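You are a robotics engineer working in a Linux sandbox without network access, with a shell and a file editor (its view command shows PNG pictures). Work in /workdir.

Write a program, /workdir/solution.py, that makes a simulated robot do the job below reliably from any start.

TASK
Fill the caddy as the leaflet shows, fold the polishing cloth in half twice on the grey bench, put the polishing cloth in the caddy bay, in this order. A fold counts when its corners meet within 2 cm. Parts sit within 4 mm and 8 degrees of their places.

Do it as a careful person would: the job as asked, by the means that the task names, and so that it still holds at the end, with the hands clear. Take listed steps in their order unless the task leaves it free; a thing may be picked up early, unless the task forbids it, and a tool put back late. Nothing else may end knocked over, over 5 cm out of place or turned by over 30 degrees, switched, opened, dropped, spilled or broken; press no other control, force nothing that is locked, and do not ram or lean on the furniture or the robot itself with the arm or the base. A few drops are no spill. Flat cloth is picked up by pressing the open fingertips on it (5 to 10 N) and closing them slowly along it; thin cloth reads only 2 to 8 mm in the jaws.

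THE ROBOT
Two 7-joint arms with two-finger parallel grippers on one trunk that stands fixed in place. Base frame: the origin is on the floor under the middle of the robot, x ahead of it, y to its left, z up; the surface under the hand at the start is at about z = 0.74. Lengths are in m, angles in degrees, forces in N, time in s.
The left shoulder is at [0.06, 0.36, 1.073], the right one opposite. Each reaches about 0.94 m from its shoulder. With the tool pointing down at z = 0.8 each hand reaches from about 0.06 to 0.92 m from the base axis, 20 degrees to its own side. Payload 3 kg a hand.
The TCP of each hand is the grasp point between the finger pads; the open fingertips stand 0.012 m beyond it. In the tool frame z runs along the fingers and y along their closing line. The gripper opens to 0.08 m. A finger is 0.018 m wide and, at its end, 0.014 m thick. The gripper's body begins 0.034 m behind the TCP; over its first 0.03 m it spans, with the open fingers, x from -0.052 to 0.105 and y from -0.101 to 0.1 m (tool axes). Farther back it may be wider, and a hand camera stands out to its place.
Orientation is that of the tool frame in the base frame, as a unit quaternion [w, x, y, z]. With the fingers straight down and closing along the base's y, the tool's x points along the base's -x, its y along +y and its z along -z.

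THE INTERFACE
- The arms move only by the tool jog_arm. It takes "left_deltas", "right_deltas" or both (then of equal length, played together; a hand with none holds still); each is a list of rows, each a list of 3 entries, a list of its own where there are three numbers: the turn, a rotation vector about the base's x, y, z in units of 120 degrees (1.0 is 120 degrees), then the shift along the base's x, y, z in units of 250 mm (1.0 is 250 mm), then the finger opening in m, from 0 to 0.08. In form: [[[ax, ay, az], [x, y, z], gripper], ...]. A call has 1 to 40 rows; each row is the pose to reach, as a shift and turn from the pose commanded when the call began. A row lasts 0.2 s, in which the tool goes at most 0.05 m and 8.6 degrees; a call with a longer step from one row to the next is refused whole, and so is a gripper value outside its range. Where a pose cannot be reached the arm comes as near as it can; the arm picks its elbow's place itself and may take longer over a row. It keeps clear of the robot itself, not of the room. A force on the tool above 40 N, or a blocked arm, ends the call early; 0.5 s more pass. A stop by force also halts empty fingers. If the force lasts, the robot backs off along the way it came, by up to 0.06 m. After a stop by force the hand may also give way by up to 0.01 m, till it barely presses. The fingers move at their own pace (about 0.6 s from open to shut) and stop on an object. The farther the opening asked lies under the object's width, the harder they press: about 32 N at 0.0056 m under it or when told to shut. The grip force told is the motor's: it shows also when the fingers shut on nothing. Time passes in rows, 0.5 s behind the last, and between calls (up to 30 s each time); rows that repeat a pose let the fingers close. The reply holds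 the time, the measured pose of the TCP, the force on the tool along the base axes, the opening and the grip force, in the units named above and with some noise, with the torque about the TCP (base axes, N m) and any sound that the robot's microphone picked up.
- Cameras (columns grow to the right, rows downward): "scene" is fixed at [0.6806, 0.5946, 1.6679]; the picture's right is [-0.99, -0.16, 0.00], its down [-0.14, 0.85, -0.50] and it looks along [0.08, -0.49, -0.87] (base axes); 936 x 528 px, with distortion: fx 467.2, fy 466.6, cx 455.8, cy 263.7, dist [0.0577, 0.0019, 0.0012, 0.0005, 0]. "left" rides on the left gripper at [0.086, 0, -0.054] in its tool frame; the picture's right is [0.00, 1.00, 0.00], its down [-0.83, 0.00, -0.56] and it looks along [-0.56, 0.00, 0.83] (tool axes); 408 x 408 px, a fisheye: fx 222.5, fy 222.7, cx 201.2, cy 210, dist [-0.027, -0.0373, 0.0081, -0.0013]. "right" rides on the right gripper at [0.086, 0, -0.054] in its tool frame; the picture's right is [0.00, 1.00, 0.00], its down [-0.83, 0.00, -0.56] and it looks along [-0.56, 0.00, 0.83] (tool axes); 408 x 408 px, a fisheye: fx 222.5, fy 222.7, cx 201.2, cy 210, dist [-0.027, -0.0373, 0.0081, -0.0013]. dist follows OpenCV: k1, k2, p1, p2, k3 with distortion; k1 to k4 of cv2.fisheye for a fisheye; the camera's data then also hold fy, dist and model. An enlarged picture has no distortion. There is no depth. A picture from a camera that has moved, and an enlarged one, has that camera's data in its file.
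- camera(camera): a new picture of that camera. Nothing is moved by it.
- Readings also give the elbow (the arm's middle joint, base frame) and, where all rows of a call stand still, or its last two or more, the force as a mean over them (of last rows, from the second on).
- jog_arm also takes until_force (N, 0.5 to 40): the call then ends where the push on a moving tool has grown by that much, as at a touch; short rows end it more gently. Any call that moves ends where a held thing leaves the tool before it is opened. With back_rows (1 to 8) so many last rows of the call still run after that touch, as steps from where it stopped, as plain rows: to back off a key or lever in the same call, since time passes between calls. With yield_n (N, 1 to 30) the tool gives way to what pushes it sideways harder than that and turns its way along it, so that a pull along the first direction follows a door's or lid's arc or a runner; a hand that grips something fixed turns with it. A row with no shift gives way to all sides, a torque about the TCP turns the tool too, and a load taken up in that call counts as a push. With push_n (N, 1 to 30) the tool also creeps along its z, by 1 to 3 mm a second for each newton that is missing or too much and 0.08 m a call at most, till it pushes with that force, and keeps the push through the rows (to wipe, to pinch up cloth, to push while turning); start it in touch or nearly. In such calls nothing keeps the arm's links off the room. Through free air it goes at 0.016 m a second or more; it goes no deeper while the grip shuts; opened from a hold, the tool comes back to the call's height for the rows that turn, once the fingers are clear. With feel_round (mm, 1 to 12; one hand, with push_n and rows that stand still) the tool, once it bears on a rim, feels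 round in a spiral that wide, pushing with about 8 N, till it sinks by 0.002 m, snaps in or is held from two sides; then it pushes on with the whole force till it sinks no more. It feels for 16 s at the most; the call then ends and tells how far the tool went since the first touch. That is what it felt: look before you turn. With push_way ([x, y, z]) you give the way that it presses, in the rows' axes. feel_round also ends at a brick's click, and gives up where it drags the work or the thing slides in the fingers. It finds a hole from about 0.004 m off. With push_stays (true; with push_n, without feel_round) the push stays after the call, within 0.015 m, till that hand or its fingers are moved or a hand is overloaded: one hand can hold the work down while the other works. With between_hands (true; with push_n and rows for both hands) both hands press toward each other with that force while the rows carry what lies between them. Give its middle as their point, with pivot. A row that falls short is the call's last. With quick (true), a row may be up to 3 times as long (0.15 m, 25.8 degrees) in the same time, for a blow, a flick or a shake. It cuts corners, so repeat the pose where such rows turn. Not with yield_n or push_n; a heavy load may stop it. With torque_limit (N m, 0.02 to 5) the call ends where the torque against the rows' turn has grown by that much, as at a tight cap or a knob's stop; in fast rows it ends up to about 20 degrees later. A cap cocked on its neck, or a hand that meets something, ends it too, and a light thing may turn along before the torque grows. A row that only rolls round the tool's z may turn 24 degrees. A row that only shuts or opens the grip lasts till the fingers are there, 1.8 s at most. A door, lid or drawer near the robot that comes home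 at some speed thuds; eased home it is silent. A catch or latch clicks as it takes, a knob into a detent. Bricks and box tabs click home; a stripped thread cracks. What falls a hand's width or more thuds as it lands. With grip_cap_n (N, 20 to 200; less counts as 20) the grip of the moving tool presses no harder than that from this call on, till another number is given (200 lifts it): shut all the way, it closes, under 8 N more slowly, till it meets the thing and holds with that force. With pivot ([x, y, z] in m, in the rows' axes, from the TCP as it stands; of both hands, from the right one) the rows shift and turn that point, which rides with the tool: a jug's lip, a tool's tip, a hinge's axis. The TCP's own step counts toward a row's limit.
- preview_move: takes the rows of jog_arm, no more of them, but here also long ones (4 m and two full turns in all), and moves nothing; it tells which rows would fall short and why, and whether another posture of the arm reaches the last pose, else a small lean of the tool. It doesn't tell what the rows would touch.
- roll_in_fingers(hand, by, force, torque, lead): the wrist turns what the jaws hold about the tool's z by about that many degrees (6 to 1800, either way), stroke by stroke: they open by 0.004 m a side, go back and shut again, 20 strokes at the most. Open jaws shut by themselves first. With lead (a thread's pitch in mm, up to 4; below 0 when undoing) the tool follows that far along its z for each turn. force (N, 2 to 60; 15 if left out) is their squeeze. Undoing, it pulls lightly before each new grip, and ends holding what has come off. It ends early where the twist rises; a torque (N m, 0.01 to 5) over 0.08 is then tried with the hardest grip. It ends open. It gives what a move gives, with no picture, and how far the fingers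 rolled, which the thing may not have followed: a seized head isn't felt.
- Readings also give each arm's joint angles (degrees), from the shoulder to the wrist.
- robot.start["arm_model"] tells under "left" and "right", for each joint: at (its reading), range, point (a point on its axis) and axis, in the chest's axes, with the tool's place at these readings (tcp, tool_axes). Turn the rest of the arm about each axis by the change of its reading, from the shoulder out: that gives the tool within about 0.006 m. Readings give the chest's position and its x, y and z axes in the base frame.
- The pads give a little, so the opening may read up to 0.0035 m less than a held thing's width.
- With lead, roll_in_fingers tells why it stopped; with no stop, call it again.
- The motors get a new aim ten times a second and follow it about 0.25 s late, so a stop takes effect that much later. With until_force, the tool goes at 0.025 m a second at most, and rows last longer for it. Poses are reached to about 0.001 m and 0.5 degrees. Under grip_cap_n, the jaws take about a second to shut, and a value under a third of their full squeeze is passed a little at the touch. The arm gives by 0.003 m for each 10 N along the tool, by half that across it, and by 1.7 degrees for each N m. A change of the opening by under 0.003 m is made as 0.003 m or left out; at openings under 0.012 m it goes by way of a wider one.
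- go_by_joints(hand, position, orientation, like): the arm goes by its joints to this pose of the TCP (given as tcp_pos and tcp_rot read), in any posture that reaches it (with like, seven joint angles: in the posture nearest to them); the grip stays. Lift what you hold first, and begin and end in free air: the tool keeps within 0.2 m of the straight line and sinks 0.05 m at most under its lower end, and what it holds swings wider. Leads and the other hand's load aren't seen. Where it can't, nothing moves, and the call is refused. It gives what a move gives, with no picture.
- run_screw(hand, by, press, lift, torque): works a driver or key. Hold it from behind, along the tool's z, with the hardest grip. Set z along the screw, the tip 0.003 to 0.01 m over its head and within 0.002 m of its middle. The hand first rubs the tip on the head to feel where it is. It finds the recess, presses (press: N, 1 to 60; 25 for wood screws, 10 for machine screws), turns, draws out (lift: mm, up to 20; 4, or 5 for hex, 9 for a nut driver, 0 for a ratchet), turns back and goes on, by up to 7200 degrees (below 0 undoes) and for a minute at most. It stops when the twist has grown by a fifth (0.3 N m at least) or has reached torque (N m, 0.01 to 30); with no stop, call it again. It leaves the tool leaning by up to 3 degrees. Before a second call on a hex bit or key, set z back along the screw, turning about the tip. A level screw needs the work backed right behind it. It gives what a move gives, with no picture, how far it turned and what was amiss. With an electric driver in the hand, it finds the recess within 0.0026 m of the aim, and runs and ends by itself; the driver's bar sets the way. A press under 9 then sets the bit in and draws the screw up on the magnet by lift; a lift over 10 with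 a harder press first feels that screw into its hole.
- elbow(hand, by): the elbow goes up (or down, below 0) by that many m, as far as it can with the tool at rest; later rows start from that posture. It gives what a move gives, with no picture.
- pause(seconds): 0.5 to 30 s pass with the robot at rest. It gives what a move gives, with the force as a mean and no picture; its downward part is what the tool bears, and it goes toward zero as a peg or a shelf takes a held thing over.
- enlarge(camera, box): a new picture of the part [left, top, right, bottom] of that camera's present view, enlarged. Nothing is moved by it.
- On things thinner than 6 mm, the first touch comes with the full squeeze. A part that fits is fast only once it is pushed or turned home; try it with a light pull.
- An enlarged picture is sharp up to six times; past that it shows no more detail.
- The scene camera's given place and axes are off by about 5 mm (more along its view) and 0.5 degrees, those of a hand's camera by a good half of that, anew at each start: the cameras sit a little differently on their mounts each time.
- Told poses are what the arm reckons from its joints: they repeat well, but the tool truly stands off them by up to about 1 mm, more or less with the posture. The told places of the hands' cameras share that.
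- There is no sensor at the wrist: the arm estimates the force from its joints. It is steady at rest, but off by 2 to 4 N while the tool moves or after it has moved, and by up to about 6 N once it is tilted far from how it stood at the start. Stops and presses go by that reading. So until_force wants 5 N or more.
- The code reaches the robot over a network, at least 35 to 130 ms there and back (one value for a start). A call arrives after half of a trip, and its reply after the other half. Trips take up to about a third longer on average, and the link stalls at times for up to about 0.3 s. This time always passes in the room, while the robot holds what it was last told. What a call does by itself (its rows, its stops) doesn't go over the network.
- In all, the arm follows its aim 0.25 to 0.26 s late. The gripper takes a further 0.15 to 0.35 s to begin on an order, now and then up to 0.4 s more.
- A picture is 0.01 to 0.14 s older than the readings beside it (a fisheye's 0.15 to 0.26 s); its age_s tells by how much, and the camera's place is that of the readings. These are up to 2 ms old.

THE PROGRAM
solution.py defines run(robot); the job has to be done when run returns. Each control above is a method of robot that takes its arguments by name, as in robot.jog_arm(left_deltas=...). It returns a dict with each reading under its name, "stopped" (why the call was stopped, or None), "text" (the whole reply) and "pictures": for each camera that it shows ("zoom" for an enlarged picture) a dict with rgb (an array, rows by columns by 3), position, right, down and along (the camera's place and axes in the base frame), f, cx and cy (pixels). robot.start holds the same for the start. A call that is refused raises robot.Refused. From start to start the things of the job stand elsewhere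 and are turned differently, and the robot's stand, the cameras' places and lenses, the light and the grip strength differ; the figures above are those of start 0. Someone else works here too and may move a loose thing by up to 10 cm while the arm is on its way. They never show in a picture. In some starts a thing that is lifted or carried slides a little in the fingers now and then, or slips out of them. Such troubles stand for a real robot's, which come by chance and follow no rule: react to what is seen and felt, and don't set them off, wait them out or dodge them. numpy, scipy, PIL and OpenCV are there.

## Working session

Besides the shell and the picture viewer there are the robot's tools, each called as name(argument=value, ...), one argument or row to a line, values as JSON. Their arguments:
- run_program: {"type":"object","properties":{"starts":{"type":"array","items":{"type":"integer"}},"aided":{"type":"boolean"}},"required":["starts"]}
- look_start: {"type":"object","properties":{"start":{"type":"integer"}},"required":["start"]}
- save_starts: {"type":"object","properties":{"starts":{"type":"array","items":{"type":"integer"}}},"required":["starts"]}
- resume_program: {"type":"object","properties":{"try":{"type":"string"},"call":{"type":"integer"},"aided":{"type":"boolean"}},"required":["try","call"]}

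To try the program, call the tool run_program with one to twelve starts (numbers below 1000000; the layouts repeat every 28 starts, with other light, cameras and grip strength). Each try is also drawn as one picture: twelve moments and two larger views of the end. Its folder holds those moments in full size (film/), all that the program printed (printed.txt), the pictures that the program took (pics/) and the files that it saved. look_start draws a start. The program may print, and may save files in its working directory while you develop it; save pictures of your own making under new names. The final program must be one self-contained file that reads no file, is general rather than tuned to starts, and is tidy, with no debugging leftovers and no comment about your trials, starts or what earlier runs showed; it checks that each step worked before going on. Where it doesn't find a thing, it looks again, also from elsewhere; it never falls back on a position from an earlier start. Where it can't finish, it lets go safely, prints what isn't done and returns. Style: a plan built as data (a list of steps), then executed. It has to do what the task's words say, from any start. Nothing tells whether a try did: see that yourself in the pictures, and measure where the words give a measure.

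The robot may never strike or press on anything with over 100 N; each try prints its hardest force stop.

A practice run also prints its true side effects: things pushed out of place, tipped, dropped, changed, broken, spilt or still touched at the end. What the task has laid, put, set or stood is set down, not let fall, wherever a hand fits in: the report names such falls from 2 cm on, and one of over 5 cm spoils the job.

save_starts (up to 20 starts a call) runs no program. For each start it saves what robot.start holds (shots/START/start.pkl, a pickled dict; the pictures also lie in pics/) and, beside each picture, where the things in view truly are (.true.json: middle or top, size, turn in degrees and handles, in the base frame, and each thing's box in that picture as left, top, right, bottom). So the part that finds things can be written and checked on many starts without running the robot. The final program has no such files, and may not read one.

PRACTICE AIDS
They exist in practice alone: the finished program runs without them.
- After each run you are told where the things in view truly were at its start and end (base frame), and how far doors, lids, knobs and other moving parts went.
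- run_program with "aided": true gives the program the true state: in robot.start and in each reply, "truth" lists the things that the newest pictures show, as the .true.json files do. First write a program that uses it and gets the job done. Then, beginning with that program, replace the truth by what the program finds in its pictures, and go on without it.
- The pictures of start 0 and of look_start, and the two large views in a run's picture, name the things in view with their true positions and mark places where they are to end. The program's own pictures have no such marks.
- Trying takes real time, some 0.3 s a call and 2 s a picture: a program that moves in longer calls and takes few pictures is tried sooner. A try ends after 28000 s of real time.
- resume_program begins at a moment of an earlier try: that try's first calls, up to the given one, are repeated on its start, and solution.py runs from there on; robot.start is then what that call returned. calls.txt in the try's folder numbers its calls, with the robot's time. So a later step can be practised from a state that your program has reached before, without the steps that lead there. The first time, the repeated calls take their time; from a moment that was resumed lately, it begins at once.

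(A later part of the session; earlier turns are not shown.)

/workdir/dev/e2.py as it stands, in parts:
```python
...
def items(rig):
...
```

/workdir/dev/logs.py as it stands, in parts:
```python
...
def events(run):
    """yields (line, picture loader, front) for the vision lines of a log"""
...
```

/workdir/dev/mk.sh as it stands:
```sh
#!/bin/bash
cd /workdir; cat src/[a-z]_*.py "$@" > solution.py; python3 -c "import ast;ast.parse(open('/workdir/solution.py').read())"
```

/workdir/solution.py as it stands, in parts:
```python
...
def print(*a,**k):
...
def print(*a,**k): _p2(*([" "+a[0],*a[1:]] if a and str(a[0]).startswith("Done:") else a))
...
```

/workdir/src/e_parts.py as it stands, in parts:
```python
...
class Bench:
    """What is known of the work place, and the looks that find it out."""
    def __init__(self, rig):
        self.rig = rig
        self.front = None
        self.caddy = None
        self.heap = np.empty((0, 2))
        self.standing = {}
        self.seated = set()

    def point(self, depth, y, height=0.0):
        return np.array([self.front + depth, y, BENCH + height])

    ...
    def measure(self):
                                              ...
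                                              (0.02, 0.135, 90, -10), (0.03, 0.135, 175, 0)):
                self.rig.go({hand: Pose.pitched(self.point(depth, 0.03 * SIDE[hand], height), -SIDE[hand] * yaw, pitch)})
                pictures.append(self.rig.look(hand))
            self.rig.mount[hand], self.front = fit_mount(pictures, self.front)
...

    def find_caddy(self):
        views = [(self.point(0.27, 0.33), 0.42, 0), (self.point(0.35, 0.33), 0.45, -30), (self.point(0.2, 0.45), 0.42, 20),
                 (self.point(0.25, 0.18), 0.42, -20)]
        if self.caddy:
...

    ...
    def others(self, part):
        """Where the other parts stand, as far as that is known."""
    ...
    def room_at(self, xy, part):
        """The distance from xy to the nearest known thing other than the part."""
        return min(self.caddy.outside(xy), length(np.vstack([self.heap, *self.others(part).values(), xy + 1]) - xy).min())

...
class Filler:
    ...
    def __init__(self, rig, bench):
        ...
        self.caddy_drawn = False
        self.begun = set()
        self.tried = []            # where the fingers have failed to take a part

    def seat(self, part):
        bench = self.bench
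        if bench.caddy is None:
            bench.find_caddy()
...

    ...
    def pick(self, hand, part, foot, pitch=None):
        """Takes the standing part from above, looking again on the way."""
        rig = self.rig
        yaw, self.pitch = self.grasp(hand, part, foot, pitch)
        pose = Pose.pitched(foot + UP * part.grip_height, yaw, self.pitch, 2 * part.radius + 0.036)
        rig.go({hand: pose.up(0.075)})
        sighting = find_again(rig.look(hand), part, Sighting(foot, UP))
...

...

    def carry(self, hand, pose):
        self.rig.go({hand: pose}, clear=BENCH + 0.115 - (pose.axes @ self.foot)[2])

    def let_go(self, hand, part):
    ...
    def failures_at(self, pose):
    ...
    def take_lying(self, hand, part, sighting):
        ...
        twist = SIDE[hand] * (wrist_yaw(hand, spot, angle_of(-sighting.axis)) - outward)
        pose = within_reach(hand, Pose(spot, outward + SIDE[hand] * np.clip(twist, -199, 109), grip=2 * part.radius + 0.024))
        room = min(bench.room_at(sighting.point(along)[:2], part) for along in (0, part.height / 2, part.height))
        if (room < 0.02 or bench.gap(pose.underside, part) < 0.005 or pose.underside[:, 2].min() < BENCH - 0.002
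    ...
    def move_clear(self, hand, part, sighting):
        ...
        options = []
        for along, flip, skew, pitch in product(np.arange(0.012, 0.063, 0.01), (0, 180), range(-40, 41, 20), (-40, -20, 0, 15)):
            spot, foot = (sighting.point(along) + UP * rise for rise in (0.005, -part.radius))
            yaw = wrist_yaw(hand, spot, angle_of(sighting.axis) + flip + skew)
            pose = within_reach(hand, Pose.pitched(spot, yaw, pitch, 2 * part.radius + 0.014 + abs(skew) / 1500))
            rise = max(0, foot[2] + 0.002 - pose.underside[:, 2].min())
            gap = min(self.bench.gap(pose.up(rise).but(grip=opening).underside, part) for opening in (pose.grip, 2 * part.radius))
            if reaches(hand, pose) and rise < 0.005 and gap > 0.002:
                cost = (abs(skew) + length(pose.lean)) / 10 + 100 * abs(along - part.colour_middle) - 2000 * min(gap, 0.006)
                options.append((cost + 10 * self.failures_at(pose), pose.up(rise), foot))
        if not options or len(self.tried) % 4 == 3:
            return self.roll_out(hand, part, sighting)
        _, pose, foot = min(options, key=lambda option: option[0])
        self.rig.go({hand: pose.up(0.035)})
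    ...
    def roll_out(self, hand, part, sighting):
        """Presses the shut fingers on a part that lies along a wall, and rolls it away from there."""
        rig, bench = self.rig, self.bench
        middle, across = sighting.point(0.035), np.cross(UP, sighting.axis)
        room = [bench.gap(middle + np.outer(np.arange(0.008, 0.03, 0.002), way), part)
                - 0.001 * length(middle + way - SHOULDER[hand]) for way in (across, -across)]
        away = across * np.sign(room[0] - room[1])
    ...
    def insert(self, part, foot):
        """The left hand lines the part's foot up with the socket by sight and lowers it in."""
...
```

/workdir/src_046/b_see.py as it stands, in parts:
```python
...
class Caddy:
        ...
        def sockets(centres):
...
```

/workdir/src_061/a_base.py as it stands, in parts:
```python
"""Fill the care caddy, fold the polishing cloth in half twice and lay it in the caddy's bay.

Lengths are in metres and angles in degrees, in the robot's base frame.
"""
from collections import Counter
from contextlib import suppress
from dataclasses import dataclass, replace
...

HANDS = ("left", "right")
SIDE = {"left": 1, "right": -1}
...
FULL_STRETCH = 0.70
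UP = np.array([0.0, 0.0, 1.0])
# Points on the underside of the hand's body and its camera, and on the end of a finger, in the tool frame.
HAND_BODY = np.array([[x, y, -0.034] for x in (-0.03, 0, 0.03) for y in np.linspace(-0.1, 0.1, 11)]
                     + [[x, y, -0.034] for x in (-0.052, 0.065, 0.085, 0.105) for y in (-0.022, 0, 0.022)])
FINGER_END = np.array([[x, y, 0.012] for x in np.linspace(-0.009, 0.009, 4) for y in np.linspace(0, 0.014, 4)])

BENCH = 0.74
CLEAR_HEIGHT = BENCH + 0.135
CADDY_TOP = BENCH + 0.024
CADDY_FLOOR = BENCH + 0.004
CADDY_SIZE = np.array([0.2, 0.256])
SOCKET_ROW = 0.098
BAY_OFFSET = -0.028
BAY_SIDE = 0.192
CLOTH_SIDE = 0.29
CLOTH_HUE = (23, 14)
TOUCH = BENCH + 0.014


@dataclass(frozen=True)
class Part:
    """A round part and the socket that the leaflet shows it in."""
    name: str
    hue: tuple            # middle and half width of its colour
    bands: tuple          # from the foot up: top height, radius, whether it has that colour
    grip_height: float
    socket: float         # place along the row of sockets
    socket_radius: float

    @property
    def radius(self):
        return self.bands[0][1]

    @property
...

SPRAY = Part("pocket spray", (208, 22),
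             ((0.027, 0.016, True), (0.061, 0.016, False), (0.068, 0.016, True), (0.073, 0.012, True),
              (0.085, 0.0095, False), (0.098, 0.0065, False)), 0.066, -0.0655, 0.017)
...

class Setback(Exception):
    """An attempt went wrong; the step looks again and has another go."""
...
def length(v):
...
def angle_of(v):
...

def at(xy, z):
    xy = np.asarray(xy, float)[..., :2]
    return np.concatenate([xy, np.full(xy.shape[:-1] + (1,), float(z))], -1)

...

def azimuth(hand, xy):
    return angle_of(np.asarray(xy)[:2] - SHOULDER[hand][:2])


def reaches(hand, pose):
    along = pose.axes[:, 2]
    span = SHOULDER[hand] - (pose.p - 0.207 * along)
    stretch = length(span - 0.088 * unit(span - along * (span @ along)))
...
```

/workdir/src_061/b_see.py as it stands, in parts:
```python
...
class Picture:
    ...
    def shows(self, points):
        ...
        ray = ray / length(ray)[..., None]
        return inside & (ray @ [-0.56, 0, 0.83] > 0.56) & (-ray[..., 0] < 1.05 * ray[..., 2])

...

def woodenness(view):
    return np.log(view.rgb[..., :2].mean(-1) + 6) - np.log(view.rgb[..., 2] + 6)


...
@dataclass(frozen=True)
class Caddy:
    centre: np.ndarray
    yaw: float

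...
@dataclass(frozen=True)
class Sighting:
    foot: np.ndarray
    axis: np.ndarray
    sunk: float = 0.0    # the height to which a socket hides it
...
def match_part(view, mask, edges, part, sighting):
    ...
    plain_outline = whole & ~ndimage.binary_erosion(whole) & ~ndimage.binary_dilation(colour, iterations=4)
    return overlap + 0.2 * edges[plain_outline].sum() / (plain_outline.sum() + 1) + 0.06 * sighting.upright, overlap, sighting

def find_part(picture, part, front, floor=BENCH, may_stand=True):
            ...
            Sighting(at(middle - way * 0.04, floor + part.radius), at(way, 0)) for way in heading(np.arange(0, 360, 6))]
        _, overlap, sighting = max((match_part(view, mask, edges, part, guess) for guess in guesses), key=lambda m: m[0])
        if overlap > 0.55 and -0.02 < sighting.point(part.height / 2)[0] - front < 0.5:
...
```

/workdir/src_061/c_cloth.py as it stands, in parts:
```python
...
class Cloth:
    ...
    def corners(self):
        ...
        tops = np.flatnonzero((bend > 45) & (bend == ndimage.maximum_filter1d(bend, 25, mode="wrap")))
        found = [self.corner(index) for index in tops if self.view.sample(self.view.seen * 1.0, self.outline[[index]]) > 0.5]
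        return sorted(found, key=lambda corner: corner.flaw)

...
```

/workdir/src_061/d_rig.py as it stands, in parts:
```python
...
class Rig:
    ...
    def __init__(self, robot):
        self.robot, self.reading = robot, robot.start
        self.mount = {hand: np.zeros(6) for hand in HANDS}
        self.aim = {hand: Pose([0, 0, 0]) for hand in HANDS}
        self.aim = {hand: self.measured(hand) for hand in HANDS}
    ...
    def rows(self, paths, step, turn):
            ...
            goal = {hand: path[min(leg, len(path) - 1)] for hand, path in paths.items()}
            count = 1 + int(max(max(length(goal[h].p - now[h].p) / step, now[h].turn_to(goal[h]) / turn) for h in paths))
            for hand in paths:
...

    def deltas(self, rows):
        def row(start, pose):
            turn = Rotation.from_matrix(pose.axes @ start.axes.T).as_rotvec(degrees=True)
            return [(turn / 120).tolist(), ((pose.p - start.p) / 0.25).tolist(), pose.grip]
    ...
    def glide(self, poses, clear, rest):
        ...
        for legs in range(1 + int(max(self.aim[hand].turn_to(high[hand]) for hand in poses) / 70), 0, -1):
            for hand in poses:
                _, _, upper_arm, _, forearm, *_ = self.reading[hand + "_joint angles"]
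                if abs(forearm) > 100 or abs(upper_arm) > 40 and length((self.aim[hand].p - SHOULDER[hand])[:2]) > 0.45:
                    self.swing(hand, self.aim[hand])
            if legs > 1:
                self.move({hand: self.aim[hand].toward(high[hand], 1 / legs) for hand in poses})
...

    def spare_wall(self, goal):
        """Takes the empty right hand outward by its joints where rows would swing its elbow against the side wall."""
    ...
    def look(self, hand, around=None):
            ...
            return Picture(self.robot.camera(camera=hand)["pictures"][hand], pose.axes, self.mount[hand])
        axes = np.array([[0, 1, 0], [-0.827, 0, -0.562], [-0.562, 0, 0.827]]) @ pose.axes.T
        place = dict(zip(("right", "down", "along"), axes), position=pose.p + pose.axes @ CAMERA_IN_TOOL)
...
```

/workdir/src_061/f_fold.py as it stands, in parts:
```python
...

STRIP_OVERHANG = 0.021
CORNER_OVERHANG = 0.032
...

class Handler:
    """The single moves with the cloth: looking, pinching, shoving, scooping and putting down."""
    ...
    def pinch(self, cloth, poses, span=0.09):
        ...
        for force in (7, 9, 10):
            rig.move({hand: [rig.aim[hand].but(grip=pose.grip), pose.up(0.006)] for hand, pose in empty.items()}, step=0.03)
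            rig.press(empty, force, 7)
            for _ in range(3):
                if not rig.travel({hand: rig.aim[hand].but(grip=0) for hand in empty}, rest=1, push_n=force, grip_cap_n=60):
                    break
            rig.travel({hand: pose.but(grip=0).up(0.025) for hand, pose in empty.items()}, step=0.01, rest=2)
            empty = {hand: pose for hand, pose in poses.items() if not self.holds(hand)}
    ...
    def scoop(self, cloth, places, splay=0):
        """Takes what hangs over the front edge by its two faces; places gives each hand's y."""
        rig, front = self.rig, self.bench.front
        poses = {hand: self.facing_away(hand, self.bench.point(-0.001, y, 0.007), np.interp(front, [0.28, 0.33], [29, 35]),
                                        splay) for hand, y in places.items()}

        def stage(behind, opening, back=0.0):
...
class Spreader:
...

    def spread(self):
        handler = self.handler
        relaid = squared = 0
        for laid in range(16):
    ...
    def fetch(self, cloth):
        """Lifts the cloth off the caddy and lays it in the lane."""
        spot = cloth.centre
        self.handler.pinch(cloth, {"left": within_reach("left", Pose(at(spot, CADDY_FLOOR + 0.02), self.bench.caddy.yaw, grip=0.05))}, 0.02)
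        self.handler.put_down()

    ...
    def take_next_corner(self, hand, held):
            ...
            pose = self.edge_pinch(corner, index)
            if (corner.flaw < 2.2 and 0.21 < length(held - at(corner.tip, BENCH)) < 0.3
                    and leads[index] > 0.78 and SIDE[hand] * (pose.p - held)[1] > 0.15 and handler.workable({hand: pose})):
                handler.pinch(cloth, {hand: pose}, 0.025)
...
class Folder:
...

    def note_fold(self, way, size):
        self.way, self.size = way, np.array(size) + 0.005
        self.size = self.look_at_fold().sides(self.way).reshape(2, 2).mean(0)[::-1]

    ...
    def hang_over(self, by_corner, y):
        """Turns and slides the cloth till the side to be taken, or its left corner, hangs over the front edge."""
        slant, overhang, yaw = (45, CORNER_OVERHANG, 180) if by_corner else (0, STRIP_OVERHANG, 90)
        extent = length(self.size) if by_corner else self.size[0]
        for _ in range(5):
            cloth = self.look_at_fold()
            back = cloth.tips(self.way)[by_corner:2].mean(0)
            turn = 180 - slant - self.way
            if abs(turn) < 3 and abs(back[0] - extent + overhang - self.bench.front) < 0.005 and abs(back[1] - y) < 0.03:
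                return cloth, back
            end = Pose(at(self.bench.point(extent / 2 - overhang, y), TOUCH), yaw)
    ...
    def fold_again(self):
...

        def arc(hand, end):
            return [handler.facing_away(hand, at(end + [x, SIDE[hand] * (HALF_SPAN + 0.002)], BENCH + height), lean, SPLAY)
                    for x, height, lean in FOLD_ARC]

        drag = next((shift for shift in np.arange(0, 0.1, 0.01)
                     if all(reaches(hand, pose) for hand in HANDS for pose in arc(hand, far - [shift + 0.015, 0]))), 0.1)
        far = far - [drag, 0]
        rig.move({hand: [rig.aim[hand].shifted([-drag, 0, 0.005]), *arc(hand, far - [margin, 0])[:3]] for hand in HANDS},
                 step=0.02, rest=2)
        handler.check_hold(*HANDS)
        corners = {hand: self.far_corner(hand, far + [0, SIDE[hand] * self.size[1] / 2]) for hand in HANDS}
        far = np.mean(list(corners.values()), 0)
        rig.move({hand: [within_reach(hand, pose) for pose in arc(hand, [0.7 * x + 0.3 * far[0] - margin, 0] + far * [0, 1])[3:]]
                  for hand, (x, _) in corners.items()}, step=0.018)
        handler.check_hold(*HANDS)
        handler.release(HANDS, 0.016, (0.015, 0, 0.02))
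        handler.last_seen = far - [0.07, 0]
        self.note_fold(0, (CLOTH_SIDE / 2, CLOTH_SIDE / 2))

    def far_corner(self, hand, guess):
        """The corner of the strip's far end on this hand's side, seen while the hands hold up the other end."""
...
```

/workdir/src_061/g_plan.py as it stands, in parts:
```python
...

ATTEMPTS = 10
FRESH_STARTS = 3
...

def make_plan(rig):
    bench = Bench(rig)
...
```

run_program(
  starts=[336,341,344,348],
  aided=true,
)

```text
start 336: the program ran to its end; ended at 386 s after 223 calls; force stops 0; side effects: none; picture: runs/063_start336/film.png
truly, at the start (base frame, m): care caddy middle [0.742, 0.37, 0.752], turned -88.0 degrees; pocket spray middle [0.738, -0.225, 0.789], turned -90.0 degrees; swab tube middle [0.83, -0.212, 0.776], turned -110.0 degrees; dusting brush middle [0.634, -0.247, 0.781], turned -89.0 degrees; polishing cloth middle [0.741, 0.036, 0.755], its own corners [[0.773, 0.102, 0.746], [0.71, 0.058, 0.741], [0.699, -0.083, 0.741], [0.845, 0.063, 0.741]], 25% lying open; grey bench top [0.938, 0.125, 0.74], turned -90.0 degrees; caddy bay top [0.714, 0.369, 0.744], turned -88.0 degrees
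truly, at the end (base frame, m): care caddy middle [0.74, 0.37, 0.752], turned -88.0 degrees; pocket spray middle [0.738, -0.225, 0.789], turned -90.0 degrees; swab tube middle [0.838, 0.369, 0.78], turned -50.0 degrees; dusting brush middle [0.634, -0.247, 0.781], turned -89.0 degrees; polishing cloth middle [0.741, 0.036, 0.755], its own corners [[0.773, 0.102, 0.746], [0.71, 0.058, 0.741], [0.699, -0.083, 0.741], [0.845, 0.063, 0.741]], 25% lying open; grey bench top [0.938, 0.125, 0.74], turned -90.0 degrees; caddy bay top [0.713, 0.369, 0.744], turned -88.0 degrees
laid {'foot': '[0.757, 0.2223, 0.7525]', 'axis': '[-1.0, 0.0, 0.0]', 'sunk': '0.0000'}
pushed {'foot': '[0.7545, 0.2591, 0.7545]', 'axis': '[-1.0, 0.0, 0.0]', 'sunk': '0.0000'} gap 0.0019 -0.0006
pushed {'foot': '[0.7538, 0.2587, 0.7565]', 'axis': '[-1.0, 0.0, 0.0]', 'sunk': '0.0000'} gap 0.0023 -0.0002
pushed {'foot': '[0.7533, 0.2591, 0.7565]', 'axis': '[-1.0, 0.0, 0.0]', 'sunk': '0.0000'} gap 0.0019 -0.0007
part swab tube inside 0
calls 222

start 341: the program ran to its end; ended at 337 s after 194 calls; force stops 0; side effects: none; picture: runs/063_start341/film.png
truly, at the start (base frame, m): care caddy middle [0.688, 0.303, 0.752], turned -90.0 degrees; pocket spray middle [0.688, -0.325, 0.789], turned -90.0 degrees; swab tube middle [0.799, -0.313, 0.776], turned -88.0 degrees; dusting brush middle [0.59, -0.321, 0.781], turned -83.0 degrees; polishing cloth middle [0.691, -0.064, 0.755], its own corners [[0.723, 0.002, 0.746], [0.66, -0.042, 0.741], [0.649, -0.183, 0.741], [0.795, -0.037, 0.741]], 25% lying open; grey bench top [0.888, 0.025, 0.74], turned -90.0 degrees; caddy bay top [0.66, 0.304, 0.744], turned -90.0 degrees
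truly, at the end (base frame, m): care caddy middle [0.688, 0.305, 0.752], turned -91.0 degrees; pocket spray middle [0.688, -0.325, 0.789], turned -90.0 degrees; swab tube middle [0.799, -0.313, 0.776], turned -88.0 degrees; dusting brush middle [0.784, 0.235, 0.785], turned 54.0 degrees; polishing cloth middle [0.691, -0.064, 0.755], its own corners [[0.723, 0.002, 0.746], [0.66, -0.042, 0.741], [0.649, -0.183, 0.741], [0.795, -0.037, 0.741]], 25% lying open; grey bench top [0.888, 0.025, 0.74], turned -90.0 degrees; caddy bay top [0.66, 0.305, 0.744], turned -91.0 degrees
laid {'foot': '[0.697, 0.1579, 0.754]', 'axis': '[-0.9945, 0.1045, 0.0]', 'sunk': '0.0000'}
pushed {'foot': '[0.6969, 0.1923, 0.754]', 'axis': '[-1.0, 0.0, 0.0]', 'sunk': '0.0000'} gap -0.0006 0.0001
pushed {'foot': '[0.6955, 0.1919, 0.758]', 'axis': '[-1.0, 0.0, 0.0]', 'sunk': '0.0000'} gap -0.0002 0.0006
pushed {'foot': '[0.6958, 0.1932, 0.756]', 'axis': '[-1.0, 0.0, 0.0]', 'sunk': '0.0000'} gap -0.0014 -0.0007
part dusting brush inside 0
calls 193

start 344: the program ran to its end; ended at 348 s after 200 calls; force stops 0; side effects: none; picture: runs/063_start344/film.png
truly, at the start (base frame, m): care caddy middle [0.638, 0.395, 0.752], turned -90.0 degrees; pocket spray middle [0.638, -0.225, 0.789], turned -90.0 degrees; swab tube middle [0.752, -0.212, 0.776], turned -99.0 degrees; dusting brush middle [0.528, -0.211, 0.781], turned -68.0 degrees; polishing cloth middle [0.641, 0.036, 0.755], its own corners [[0.673, 0.102, 0.746], [0.61, 0.059, 0.741], [0.599, -0.083, 0.741], [0.745, 0.063, 0.741]], 25% lying open; grey bench top [0.838, 0.125, 0.74], turned -90.0 degrees; caddy bay top [0.61, 0.395, 0.744], turned -90.0 degrees
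truly, at the end (base frame, m): care caddy middle [0.638, 0.395, 0.752], turned -90.0 degrees; pocket spray middle [0.638, -0.225, 0.789], turned -90.0 degrees; swab tube middle [0.735, 0.391, 0.78], turned 160.0 degrees; dusting brush middle [0.528, -0.211, 0.781], turned -68.0 degrees; polishing cloth middle [0.641, 0.036, 0.755], its own corners [[0.673, 0.102, 0.746], [0.61, 0.059, 0.741], [0.599, -0.083, 0.741], [0.745, 0.063, 0.741]], 25% lying open; grey bench top [0.838, 0.125, 0.74], turned -90.0 degrees; caddy bay top [0.61, 0.395, 0.744], turned -90.0 degrees
laid {'foot': '[0.6398, 0.3478, 0.7565]', 'axis': '[-1.0, 0.0, 0.0]', 'sunk': '0.0000'}
pushed {'foot': '[0.6395, 0.3103, 0.7585]', 'axis': '[-1.0, 0.0, 0.0]', 'sunk': '0.0000'} gap 0.0014 0.002
pushed {'foot': '[0.6397, 0.3098, 0.7585]', 'axis': '[-1.0, 0.0, 0.0]', 'sunk': '0.0000'} gap 0.0008 0.0015
pushed {'foot': '[0.6398, 0.3102, 0.7585]', 'axis': '[-1.0, 0.0, 0.0]', 'sunk': '0.0000'} gap 0.0013 0.0019
part swab tube inside 1
calls 199

start 348: the program ran to its end; ended at 388 s after 214 calls; force stops 0; side effects: none; picture: runs/063_start348/film.png
truly, at the start (base frame, m): care caddy middle [0.586, 0.401, 0.752], turned -89.0 degrees; pocket spray middle [0.588, -0.225, 0.789], turned -90.0 degrees; swab tube middle [0.684, -0.216, 0.776], turned -70.0 degrees; dusting brush middle [0.479, -0.218, 0.781], turned -70.0 degrees; polishing cloth middle [0.591, 0.036, 0.755], its own corners [[0.623, 0.102, 0.746], [0.56, 0.059, 0.741], [0.549, -0.083, 0.741], [0.695, 0.063, 0.741]], 25% lying open; grey bench top [0.788, 0.125, 0.74], turned -90.0 degrees; caddy bay top [0.558, 0.401, 0.744], turned -89.0 degrees
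truly, at the end (base frame, m): care caddy middle [0.585, 0.4, 0.752], turned -89.0 degrees; pocket spray middle [0.588, -0.225, 0.789], turned -90.0 degrees; swab tube middle [0.684, -0.216, 0.776], turned -70.0 degrees; dusting brush middle [0.684, 0.333, 0.785], turned 27.0 degrees; polishing cloth middle [0.591, 0.036, 0.755], its own corners [[0.623, 0.102, 0.746], [0.56, 0.059, 0.741], [0.549, -0.083, 0.741], [0.695, 0.063, 0.741]], 25% lying open; grey bench top [0.788, 0.125, 0.74], turned -90.0 degrees; caddy bay top [0.557, 0.399, 0.744], turned -89.0 degrees
laid {'foot': '[0.5802, 0.3512, 0.758]', 'axis': '[-1.0, 0.0, 0.0]', 'sunk': '0.0000'}
pushed {'foot': '[0.5801, 0.3164, 0.758]', 'axis': '[-1.0, 0.0, 0.0]', 'sunk': '0.0000'} gap 0.0007 0.0022
pushed {'foot': '[0.5798, 0.3162, 0.76]', 'axis': '[-1.0, 0.0, 0.0]', 'sunk': '0.0000'} gap 0.0005 0.002
pushed {'foot': '[0.5805, 0.3153, 0.758]', 'axis': '[-1.0, 0.0, 0.0]', 'sunk': '0.0000'} gap -0.0004 0.001
part dusting brush inside 1
calls 213
```

```bash
cd /workdir; cp -r src src_063; python3 - <<'P'
import sys; sys.path.insert(0,'dev'); from ed import *
# ---- a_base
between('a_base.py','"""Fill the care caddy','from collections','''"""Fill the care caddy, fold the polishing cloth in half twice and lay it in the caddy's bay.

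The job is a list of steps (make_plan), each of which looks, acts and checks its result; execute works through it.
Lengths are in metres and angles in degrees, in the robot's base frame.
"""
''')
between('a_base.py','HANDS = (','@dataclass(frozen=True)\nclass Part','''UP = np.array([0.0, 0.0, 1.0])

# The robot.
HANDS = ("left", "right")
SIDE = {"left": 1, "right": -1}
SHOULDER = {hand: np.array([0.06, 0.36 * SIDE[hand], 1.073]) for hand in HANDS}
FULL_STRETCH = 0.70    # from the shoulder to the wrist
FINGERS_DOWN = np.diag([-1.0, 1.0, -1.0])

# The hand in the tool frame: its camera, points on the underside of its body, and points on the end of a finger.
CAMERA_IN_TOOL = np.array([0.086, 0.0, -0.054])
CAMERA_AXES = np.array([[0, 1, 0], [-0.827, 0, -0.562], [-0.562, 0, 0.827]])
HAND_BODY = np.array([[x, y, -0.034] for x in (-0.03, 0, 0.03) for y in np.linspace(-0.1, 0.1, 11)]
                     + [[x, y, -0.034] for x in (-0.052, 0.065, 0.085, 0.105) for y in (-0.022, 0, 0.022)])
FINGER_END = np.array([[x, y, 0.012] for x in np.linspace(-0.009, 0.009, 4) for y in np.linspace(0, 0.014, 4)])

# Heights: the bench's top, the TCP with the fingertips on flat cloth, and the TCP above all things on the bench.
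BENCH = 0.74
TOUCH = BENCH + 0.014
CLEAR_HEIGHT = BENCH + 0.135

# The things. The row of sockets and the bay lie on either side of the caddy's middle.
CADDY_TOP = BENCH + 0.024
CADDY_FLOOR = BENCH + 0.004
CADDY_SIZE = np.array([0.2, 0.256])
SOCKET_ROW = 0.098
BAY_OFFSET = -0.028
BAY_SIDE = 0.192
CLOTH_SIDE = 0.29
CLOTH_HUE = (23, 14)


''')
between('a_base.py','SPRAY = Part(','class Setback','''SPRAY = Part("pocket spray", hue=(208, 22), grip_height=0.066, socket=-0.0655, socket_radius=0.017,
             bands=((0.027, 0.016, True), (0.061, 0.016, False), (0.068, 0.016, True), (0.073, 0.012, True),
                    (0.085, 0.0095, False), (0.098, 0.0065, False)))
SWABS = Part("swab tube", hue=(130, 30), grip_height=0.05, socket=0.0045, socket_radius=0.0115,
             bands=((0.026, 0.0105, False), (0.072, 0.0105, True)))
BRUSH = Part("dusting brush", hue=(358, 11), grip_height=0.054, socket=0.0685, socket_radius=0.0135,
             bands=((0.047, 0.012, True), (0.062, 0.0115, False), (0.083, 0.013, False)))
PARTS = (SPRAY, SWABS, BRUSH)    # in the leaflet's order


''')
sub('a_base.py','def at(xy, z):\n','def at(xy, z):\n    """The point, or the points, on the level z."""\n')
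sub('a_base.py','def azimuth(hand, xy):\n','def azimuth(hand, xy):\n    """The heading from the hand\'s shoulder to the point."""\n')
sub('a_base.py','def reaches(hand, pose):\n','def reaches(hand, pose):\n    """Whether the arm is long enough for the pose, and its wrist turns that far."""\n')
# ---- b_see
sub('b_see.py','(ray @ [-0.56, 0, 0.83] > 0.56)','(ray @ CAMERA_AXES[2] > 0.56)')
sub('b_see.py','def woodenness(view):\n','def woodenness(view):\n    """How much more yellow than blue each cell is."""\n')
sub('b_see.py','class Caddy:\n','class Caddy:\n    """The caddy\'s place; its yaw is the heading of its row of sockets."""\n')
sub('b_see.py','class Sighting:\n','class Sighting:\n    """Where a part stands or lies."""\n')
sub('b_see.py','''    return overlap + 0.2 * edges[plain_outline].sum() / (plain_outline.sum() + 1) + 0.06 * sighting.upright, overlap, sighting''','''    on_edges = edges[plain_outline].sum() / (plain_outline.sum() + 1)
    return overlap + 0.2 * on_edges + 0.06 * sighting.upright, overlap, sighting''')
sub('b_see.py','''        _, overlap, sighting = max((match_part(view, mask, edges, part, guess) for guess in guesses), key=lambda m: m[0])''','''        matches = [match_part(view, mask, edges, part, guess) for guess in guesses]
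        _, overlap, sighting = max(matches, key=lambda match: match[0])''')
# ---- c_cloth
sub('c_cloth.py','''        found = [self.corner(index) for index in tops if self.view.sample(self.view.seen * 1.0, self.outline[[index]]) > 0.5]
        return sorted(found, key=lambda corner: corner.flaw)''','''        in_sight = self.view.sample(self.view.seen * 1.0, self.outline[tops]) > 0.5
        return sorted(map(self.corner, tops[in_sight]), key=lambda corner: corner.flaw)''')
# ---- d_rig
sub('d_rig.py','''            count = 1 + int(max(max(length(goal[h].p - now[h].p) / step, now[h].turn_to(goal[h]) / turn) for h in paths))''','''            count = 1 + int(max(max(length(goal[hand].p - now[hand].p) / step, now[hand].turn_to(goal[hand]) / turn)
                                for hand in paths))''')
sub('d_rig.py','np.array([[0, 1, 0], [-0.827, 0, -0.562], [-0.562, 0, 0.827]]) @ pose.axes.T','CAMERA_AXES @ pose.axes.T')
sub('d_rig.py','''    def deltas(self, rows):
''','''    def deltas(self, rows):
        """The rows as jog_arm takes them."""
''')
sub('d_rig.py','''            for hand in poses:
                _, _, upper_arm, _, forearm, *_ = self.reading[hand + "_joint angles"]
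                if abs(forearm) > 100 or abs(upper_arm) > 40 and length((self.aim[hand].p - SHOULDER[hand])[:2]) > 0.45:
                    self.swing(hand, self.aim[hand])
''','''            for hand in poses:
                self.untwist(hand)
''')
sub('d_rig.py','''    def spare_wall(self, goal):''','''    def untwist(self, hand):
        """Brings an arm that has rolled far from its elbow-up posture back to it."""
        _, _, upper_arm, _, forearm, *_ = self.reading[hand + "_joint angles"]
        if abs(forearm) > 100 or abs(upper_arm) > 40 and length((self.aim[hand].p - SHOULDER[hand])[:2]) > 0.45:
            self.swing(hand, self.aim[hand])

    def spare_wall(self, goal):''')
sub('d_rig.py','''        self.mount = {hand: np.zeros(6) for hand in HANDS}
''','''        self.mount = {hand: np.zeros(6) for hand in HANDS}    # the shift and turn of each camera on its mount
''')
# ---- e_parts
sub('e_parts.py','''        self.front = None
        self.caddy = None
        self.heap = np.empty((0, 2))
        self.standing = {}
        self.seated = set()

    def point(self, depth, y, height=0.0):
''','''        self.front = None               # the x of the front edge
        self.caddy = None
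        self.heap = np.empty((0, 2))    # the points that the crumpled cloth covers
        self.standing = {}              # where the loose parts were last seen
        self.seated = set()

    def point(self, depth, y, height=0.0):
        """The point that far behind the front edge and above the top."""
''')
sub('e_parts.py','''                self.rig.go({hand: Pose.pitched(self.point(depth, 0.03 * SIDE[hand], height), -SIDE[hand] * yaw, pitch)})
''','''                place = self.point(depth, 0.03 * SIDE[hand], height)
                self.rig.go({hand: Pose.pitched(place, -SIDE[hand] * yaw, pitch)})
''')
sub('e_parts.py','''        views = [(self.point(0.27, 0.33), 0.42, 0), (self.point(0.35, 0.33), 0.45, -30), (self.point(0.2, 0.45), 0.42, 20),
                 (self.point(0.25, 0.18), 0.42, -20)]''','''        """Looks where the caddy was last seen, then over the bench's left half."""
        views = [(self.point(0.27, 0.33), 0.42, 0), (self.point(0.35, 0.33), 0.45, -30),
                 (self.point(0.2, 0.45), 0.42, 20), (self.point(0.25, 0.18), 0.42, -20)]''')
sub('e_parts.py','''        return min(self.caddy.outside(xy), length(np.vstack([self.heap, *self.others(part).values(), xy + 1]) - xy).min())''','''        things = np.vstack([self.heap, *self.others(part).values()])
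        return length(things - xy).min(initial=self.caddy.outside(xy))''')
sub('e_parts.py','''        self.begun = set()
''','''        self.begun = set()         # the parts that the hands have set about
''')
sub('e_parts.py','''    def seat(self, part):
''','''    def seat(self, part):
        """Stands the part up, passes it to the left hand and puts it in, as far as each is needed."""
''')
sub('e_parts.py','''        pose = within_reach(hand, Pose(spot, outward + SIDE[hand] * np.clip(twist, -199, 109), grip=2 * part.radius + 0.024))
''','''        yaw = outward + SIDE[hand] * np.clip(twist, -199, 109)
        pose = within_reach(hand, Pose(spot, yaw, grip=2 * part.radius + 0.024))
''')
between('e_parts.py','        for along, flip, skew, pitch in product(','        if not options or len(self.tried)','''        for along, flip, skew, pitch in product(np.arange(0.012, 0.063, 0.01), (0, 180), range(-40, 41, 20),
                                                (-40, -20, 0, 15)):
            spot, foot = (sighting.point(along) + UP * rise for rise in (0.005, -part.radius))
            yaw = wrist_yaw(hand, spot, angle_of(sighting.axis) + flip + skew)
            pose = within_reach(hand, Pose.pitched(spot, yaw, pitch, 2 * part.radius + 0.014 + abs(skew) / 1500))
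            rise = max(0, foot[2] + 0.002 - pose.underside[:, 2].min())
            gap = min(self.bench.gap(pose.up(rise).but(grip=opening).underside, part)
                      for opening in (pose.grip, 2 * part.radius))
            if reaches(hand, pose) and rise < 0.005 and gap > 0.002:
                awkward = (abs(skew) + length(pose.lean)) / 10 + 100 * abs(along - part.colour_middle)
                options.append((awkward - 2000 * min(gap, 0.006) + 10 * self.failures_at(pose), pose.up(rise), foot))
''')
sub('e_parts.py','''    def carry(self, hand, pose):
''','''    def carry(self, hand, pose):
        """Takes the hand to the pose with the held part's foot above the other things."""
''')
# ---- f_fold
between('f_fold.py','STRIP_OVERHANG = ','class Handler:','''# How far the once folded strip's end, and the twice folded packet's corner, hang over the front edge to be taken.
STRIP_OVERHANG = 0.021
CORNER_OVERHANG = 0.032
# On the strip's end each hand stands this far from the middle and leans away from the other by this angle.
HALF_SPAN = 0.052
SPLAY = 10
# The stations of a hand: place along its way, height and perhaps lean.
LAY_AWAY = ((0.02, 0.32), (0.17, 0.13), (0.285, 0.04), (0.32, 0.018))
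LAY_TOWARD = ((0.36, 0.32), (0.2, 0.13), (0.07, 0.04), (0.03, 0.018))
FOLD_ARC = ((-0.238, 0.06, 35), (-0.178, 0.115, 15), (-0.128, 0.135, -5), (-0.078, 0.11, -25), (-0.028, 0.06, -35),
            (-0.001, 0.028, -25))
BAY_ARC = ((-0.085, 0.25, 0), (-0.092, 0.205, 0), (-0.058, 0.15, 15), (0.02, 0.075, 20), (0.075, 0.03, 20))


''')
sub('f_fold.py','''            rig.move({hand: [rig.aim[hand].but(grip=pose.grip), pose.up(0.006)] for hand, pose in empty.items()}, step=0.03)
            rig.press(empty, force, 7)
            for _ in range(3):
                if not rig.travel({hand: rig.aim[hand].but(grip=0) for hand in empty}, rest=1, push_n=force, grip_cap_n=60):
                    break
''','''            descent = {hand: [rig.aim[hand].but(grip=pose.grip), pose.up(0.006)] for hand, pose in empty.items()}
            rig.move(descent, step=0.03)
            rig.press(empty, force, 7)
            for _ in range(3):
                shut = {hand: rig.aim[hand].but(grip=0) for hand in empty}
                if not rig.travel(shut, rest=1, push_n=force, grip_cap_n=60):
                    break
''')
sub('f_fold.py','''        rig, front = self.rig, self.bench.front
        poses = {hand: self.facing_away(hand, self.bench.point(-0.001, y, 0.007), np.interp(front, [0.28, 0.33], [29, 35]),
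                                        splay) for hand, y in places.items()}
''','''        rig, bench = self.rig, self.bench
        lean = np.interp(bench.front, [0.28, 0.33], [29, 35])
        poses = {hand: self.facing_away(hand, bench.point(-0.001, y, 0.007), lean, splay) for hand, y in places.items()}
''')
sub('f_fold.py','''        rig = self.rig
        rig.travel({hand: rig.aim[hand].but(grip=opening) for hand in hands})
        rig.move({hand: [rig.aim[hand].shifted(away), rig.aim[hand].shifted(away).up(0.04)] for hand in hands}, step=0.01)
''','''        """Opens the fingers, draws them out of the cloth and lifts them."""
        rig = self.rig
        rig.travel({hand: rig.aim[hand].but(grip=opening) for hand in hands})
        free = {hand: rig.aim[hand].shifted(away) for hand in hands}
        rig.move({hand: [pose, pose.up(0.04)] for hand, pose in free.items()}, step=0.01)
''')
sub('f_fold.py','''        self.tried = []
        self.free_side''','''        self.tried = []         # the corners by which it has been lifted
        self.free_side''')
sub('f_fold.py','''    def spread(self):
''','''    def spread(self):
        """Looks at the cloth and betters its lie, until it is fit to be folded."""
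''')
sub('f_fold.py','''        spot = cloth.centre
        self.handler.pinch(cloth, {"left": within_reach("left", Pose(at(spot, CADDY_FLOOR + 0.02), self.bench.caddy.yaw, grip=0.05))}, 0.02)
''','''        pose = Pose(at(cloth.centre, CADDY_FLOOR + 0.02), self.bench.caddy.yaw, grip=0.05)
        self.handler.pinch(cloth, {"left": within_reach("left", pose)}, 0.02)
''')
sub('f_fold.py','''            if (corner.flaw < 2.2 and 0.21 < length(held - at(corner.tip, BENCH)) < 0.3
                    and leads[index] > 0.78 and SIDE''','''            if (corner.flaw < 2.2 and 0.21 < length(held - at(corner.tip, BENCH)) < 0.3 and leads[index] > 0.78
                    and SIDE''')
sub('f_fold.py','''    def note_fold(self, way, size):
''','''    def note_fold(self, way, size):
        """Checks that the new fold gave the cloth this size, and notes the size as it is seen."""
''')
sub('f_fold.py','''            back = cloth.tips(self.way)[by_corner:2].mean(0)
            turn = 180 - slant - self.way
            if abs(turn) < 3 and abs(back[0] - extent + overhang - self.bench.front) < 0.005 and abs(back[1] - y) < 0.03:
''','''            tips = cloth.tips(self.way)
            back = tips[1] if by_corner else tips[:2].mean(0)
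            turn, hangs = 180 - slant - self.way, extent - (back[0] - self.bench.front)
            if abs(turn) < 3 and abs(hangs - overhang) < 0.005 and abs(back[1] - y) < 0.03:
''')
sub('f_fold.py','''        """Turns and slides the cloth till the side to be taken, or its left corner, hangs over the front edge."""
''','''        """Turns and slides the cloth till the side to be taken, or its left corner, hangs over the front edge.

        Gives the cloth as it then lies, and the middle of the opposite side or the opposite corner.
        """
''')
between('f_fold.py','        def arc(hand, end):','        handler.release(HANDS, 0.016','''        def arc(hand, end):
            side = SIDE[hand] * (HALF_SPAN + 0.002)
            return [handler.facing_away(hand, at(end + [x, side], BENCH + height), lean, SPLAY)
                    for x, height, lean in FOLD_ARC]

        def in_reach(end):
            return all(reaches(hand, pose) for hand in HANDS for pose in arc(hand, end))

        drag = next((shift for shift in np.arange(0, 0.1, 0.01) if in_reach(far - [shift + 0.015, 0])), 0.1)
        far = far - [drag, 0]
        rising = {hand: [rig.aim[hand].shifted([-drag, 0, 0.005]), *arc(hand, far - [margin, 0])[:3]] for hand in HANDS}
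        rig.move(rising, step=0.02, rest=2)
        handler.check_hold(*HANDS)
        corners = {hand: self.far_corner(hand, far + [0, SIDE[hand] * self.size[1] / 2]) for hand in HANDS}
        far = np.mean(list(corners.values()), 0)
        ends = {hand: far + [0.7 * (corner - far)[0] - margin, 0] for hand, corner in corners.items()}
        sinking = {hand: [within_reach(hand, pose) for pose in arc(hand, ends[hand])[3:]] for hand in HANDS}
        rig.move(sinking, step=0.018)
        handler.check_hold(*HANDS)
''')
between('g_plan.py','ATTEMPTS = 10','def make_plan','''ATTEMPTS = 10       # at each step
FRESH_STARTS = 3    # with the cloth


@dataclass(frozen=True)
class Step:
    """One step of the plan."""
    task: str
    act: Callable            # does the step, and checks that it worked
    let_go: Callable         # frees the hands safely after a setback
    restart: bool = False    # whether the work goes on from here when a later step finds the cloth undone


''')
P
dev/mk.sh; awk 'length>120{print FILENAME":"FNR": "length": "$0}' src/*.py; diff <(cat src_063/*.py) solution.py | grep -c '^[<>]'; python3 -c "
import solution as s, numpy as np
b=s.Bench(None); b.caddy=s.Caddy(np.array([.7,.3]),0.); print(b.room_at(np.array([.5,0]),s.SPRAY)); b.standing[s.SWABS]=np.array([.5,.05]); print(b.room_at(np.array([.5,0]),s.SPRAY), b.room_at(np.array([.7,.3]),s.SPRAY))"; cat > /tmp/c1.py <<'P'
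import sys; sys.path.insert(0,'/workdir/dev')
from logs import *
for l,get,front,f,nxt in events('/workdir/runs/059_start281'):
    m=re.search(r"> cloth c\d+ whole True.*tips (\[\[.*?\]\])",l)
    if m:
        c=find_cloth(get(),np.mean(eval(m[1]),0)/1000,front); print(len(c.corners()),abs(c.tips()*1000-eval(m[1])).max().round(1),end='; ')
c.outline=c.outline; print(c.view.sample(c.view.seen*1.0,c.outline[np.array([],int)]))
P
cd /tmp; python3 c1.py
```

```text
175
0.172
0.05 -0.1
6 0.4; 5 0.7; 4 1.0; 4 0.6; 4 0.6; 4 0.5; 4 1.0; 4 0.6; 4 0.8; 4 0.9; 4 0.5; 4 0.6; 4 0.5; 4 0.7; 4 0.7; []
```

```bash
cd /workdir; dev/mk.sh; wc -l solution.py; python -c "import ast;ast.parse(open('solution.py').read())"; ls runs | tail -5
```

```text
1794 solution.py
062_start357
063_start336
063_start341
063_start344
063_start348
```

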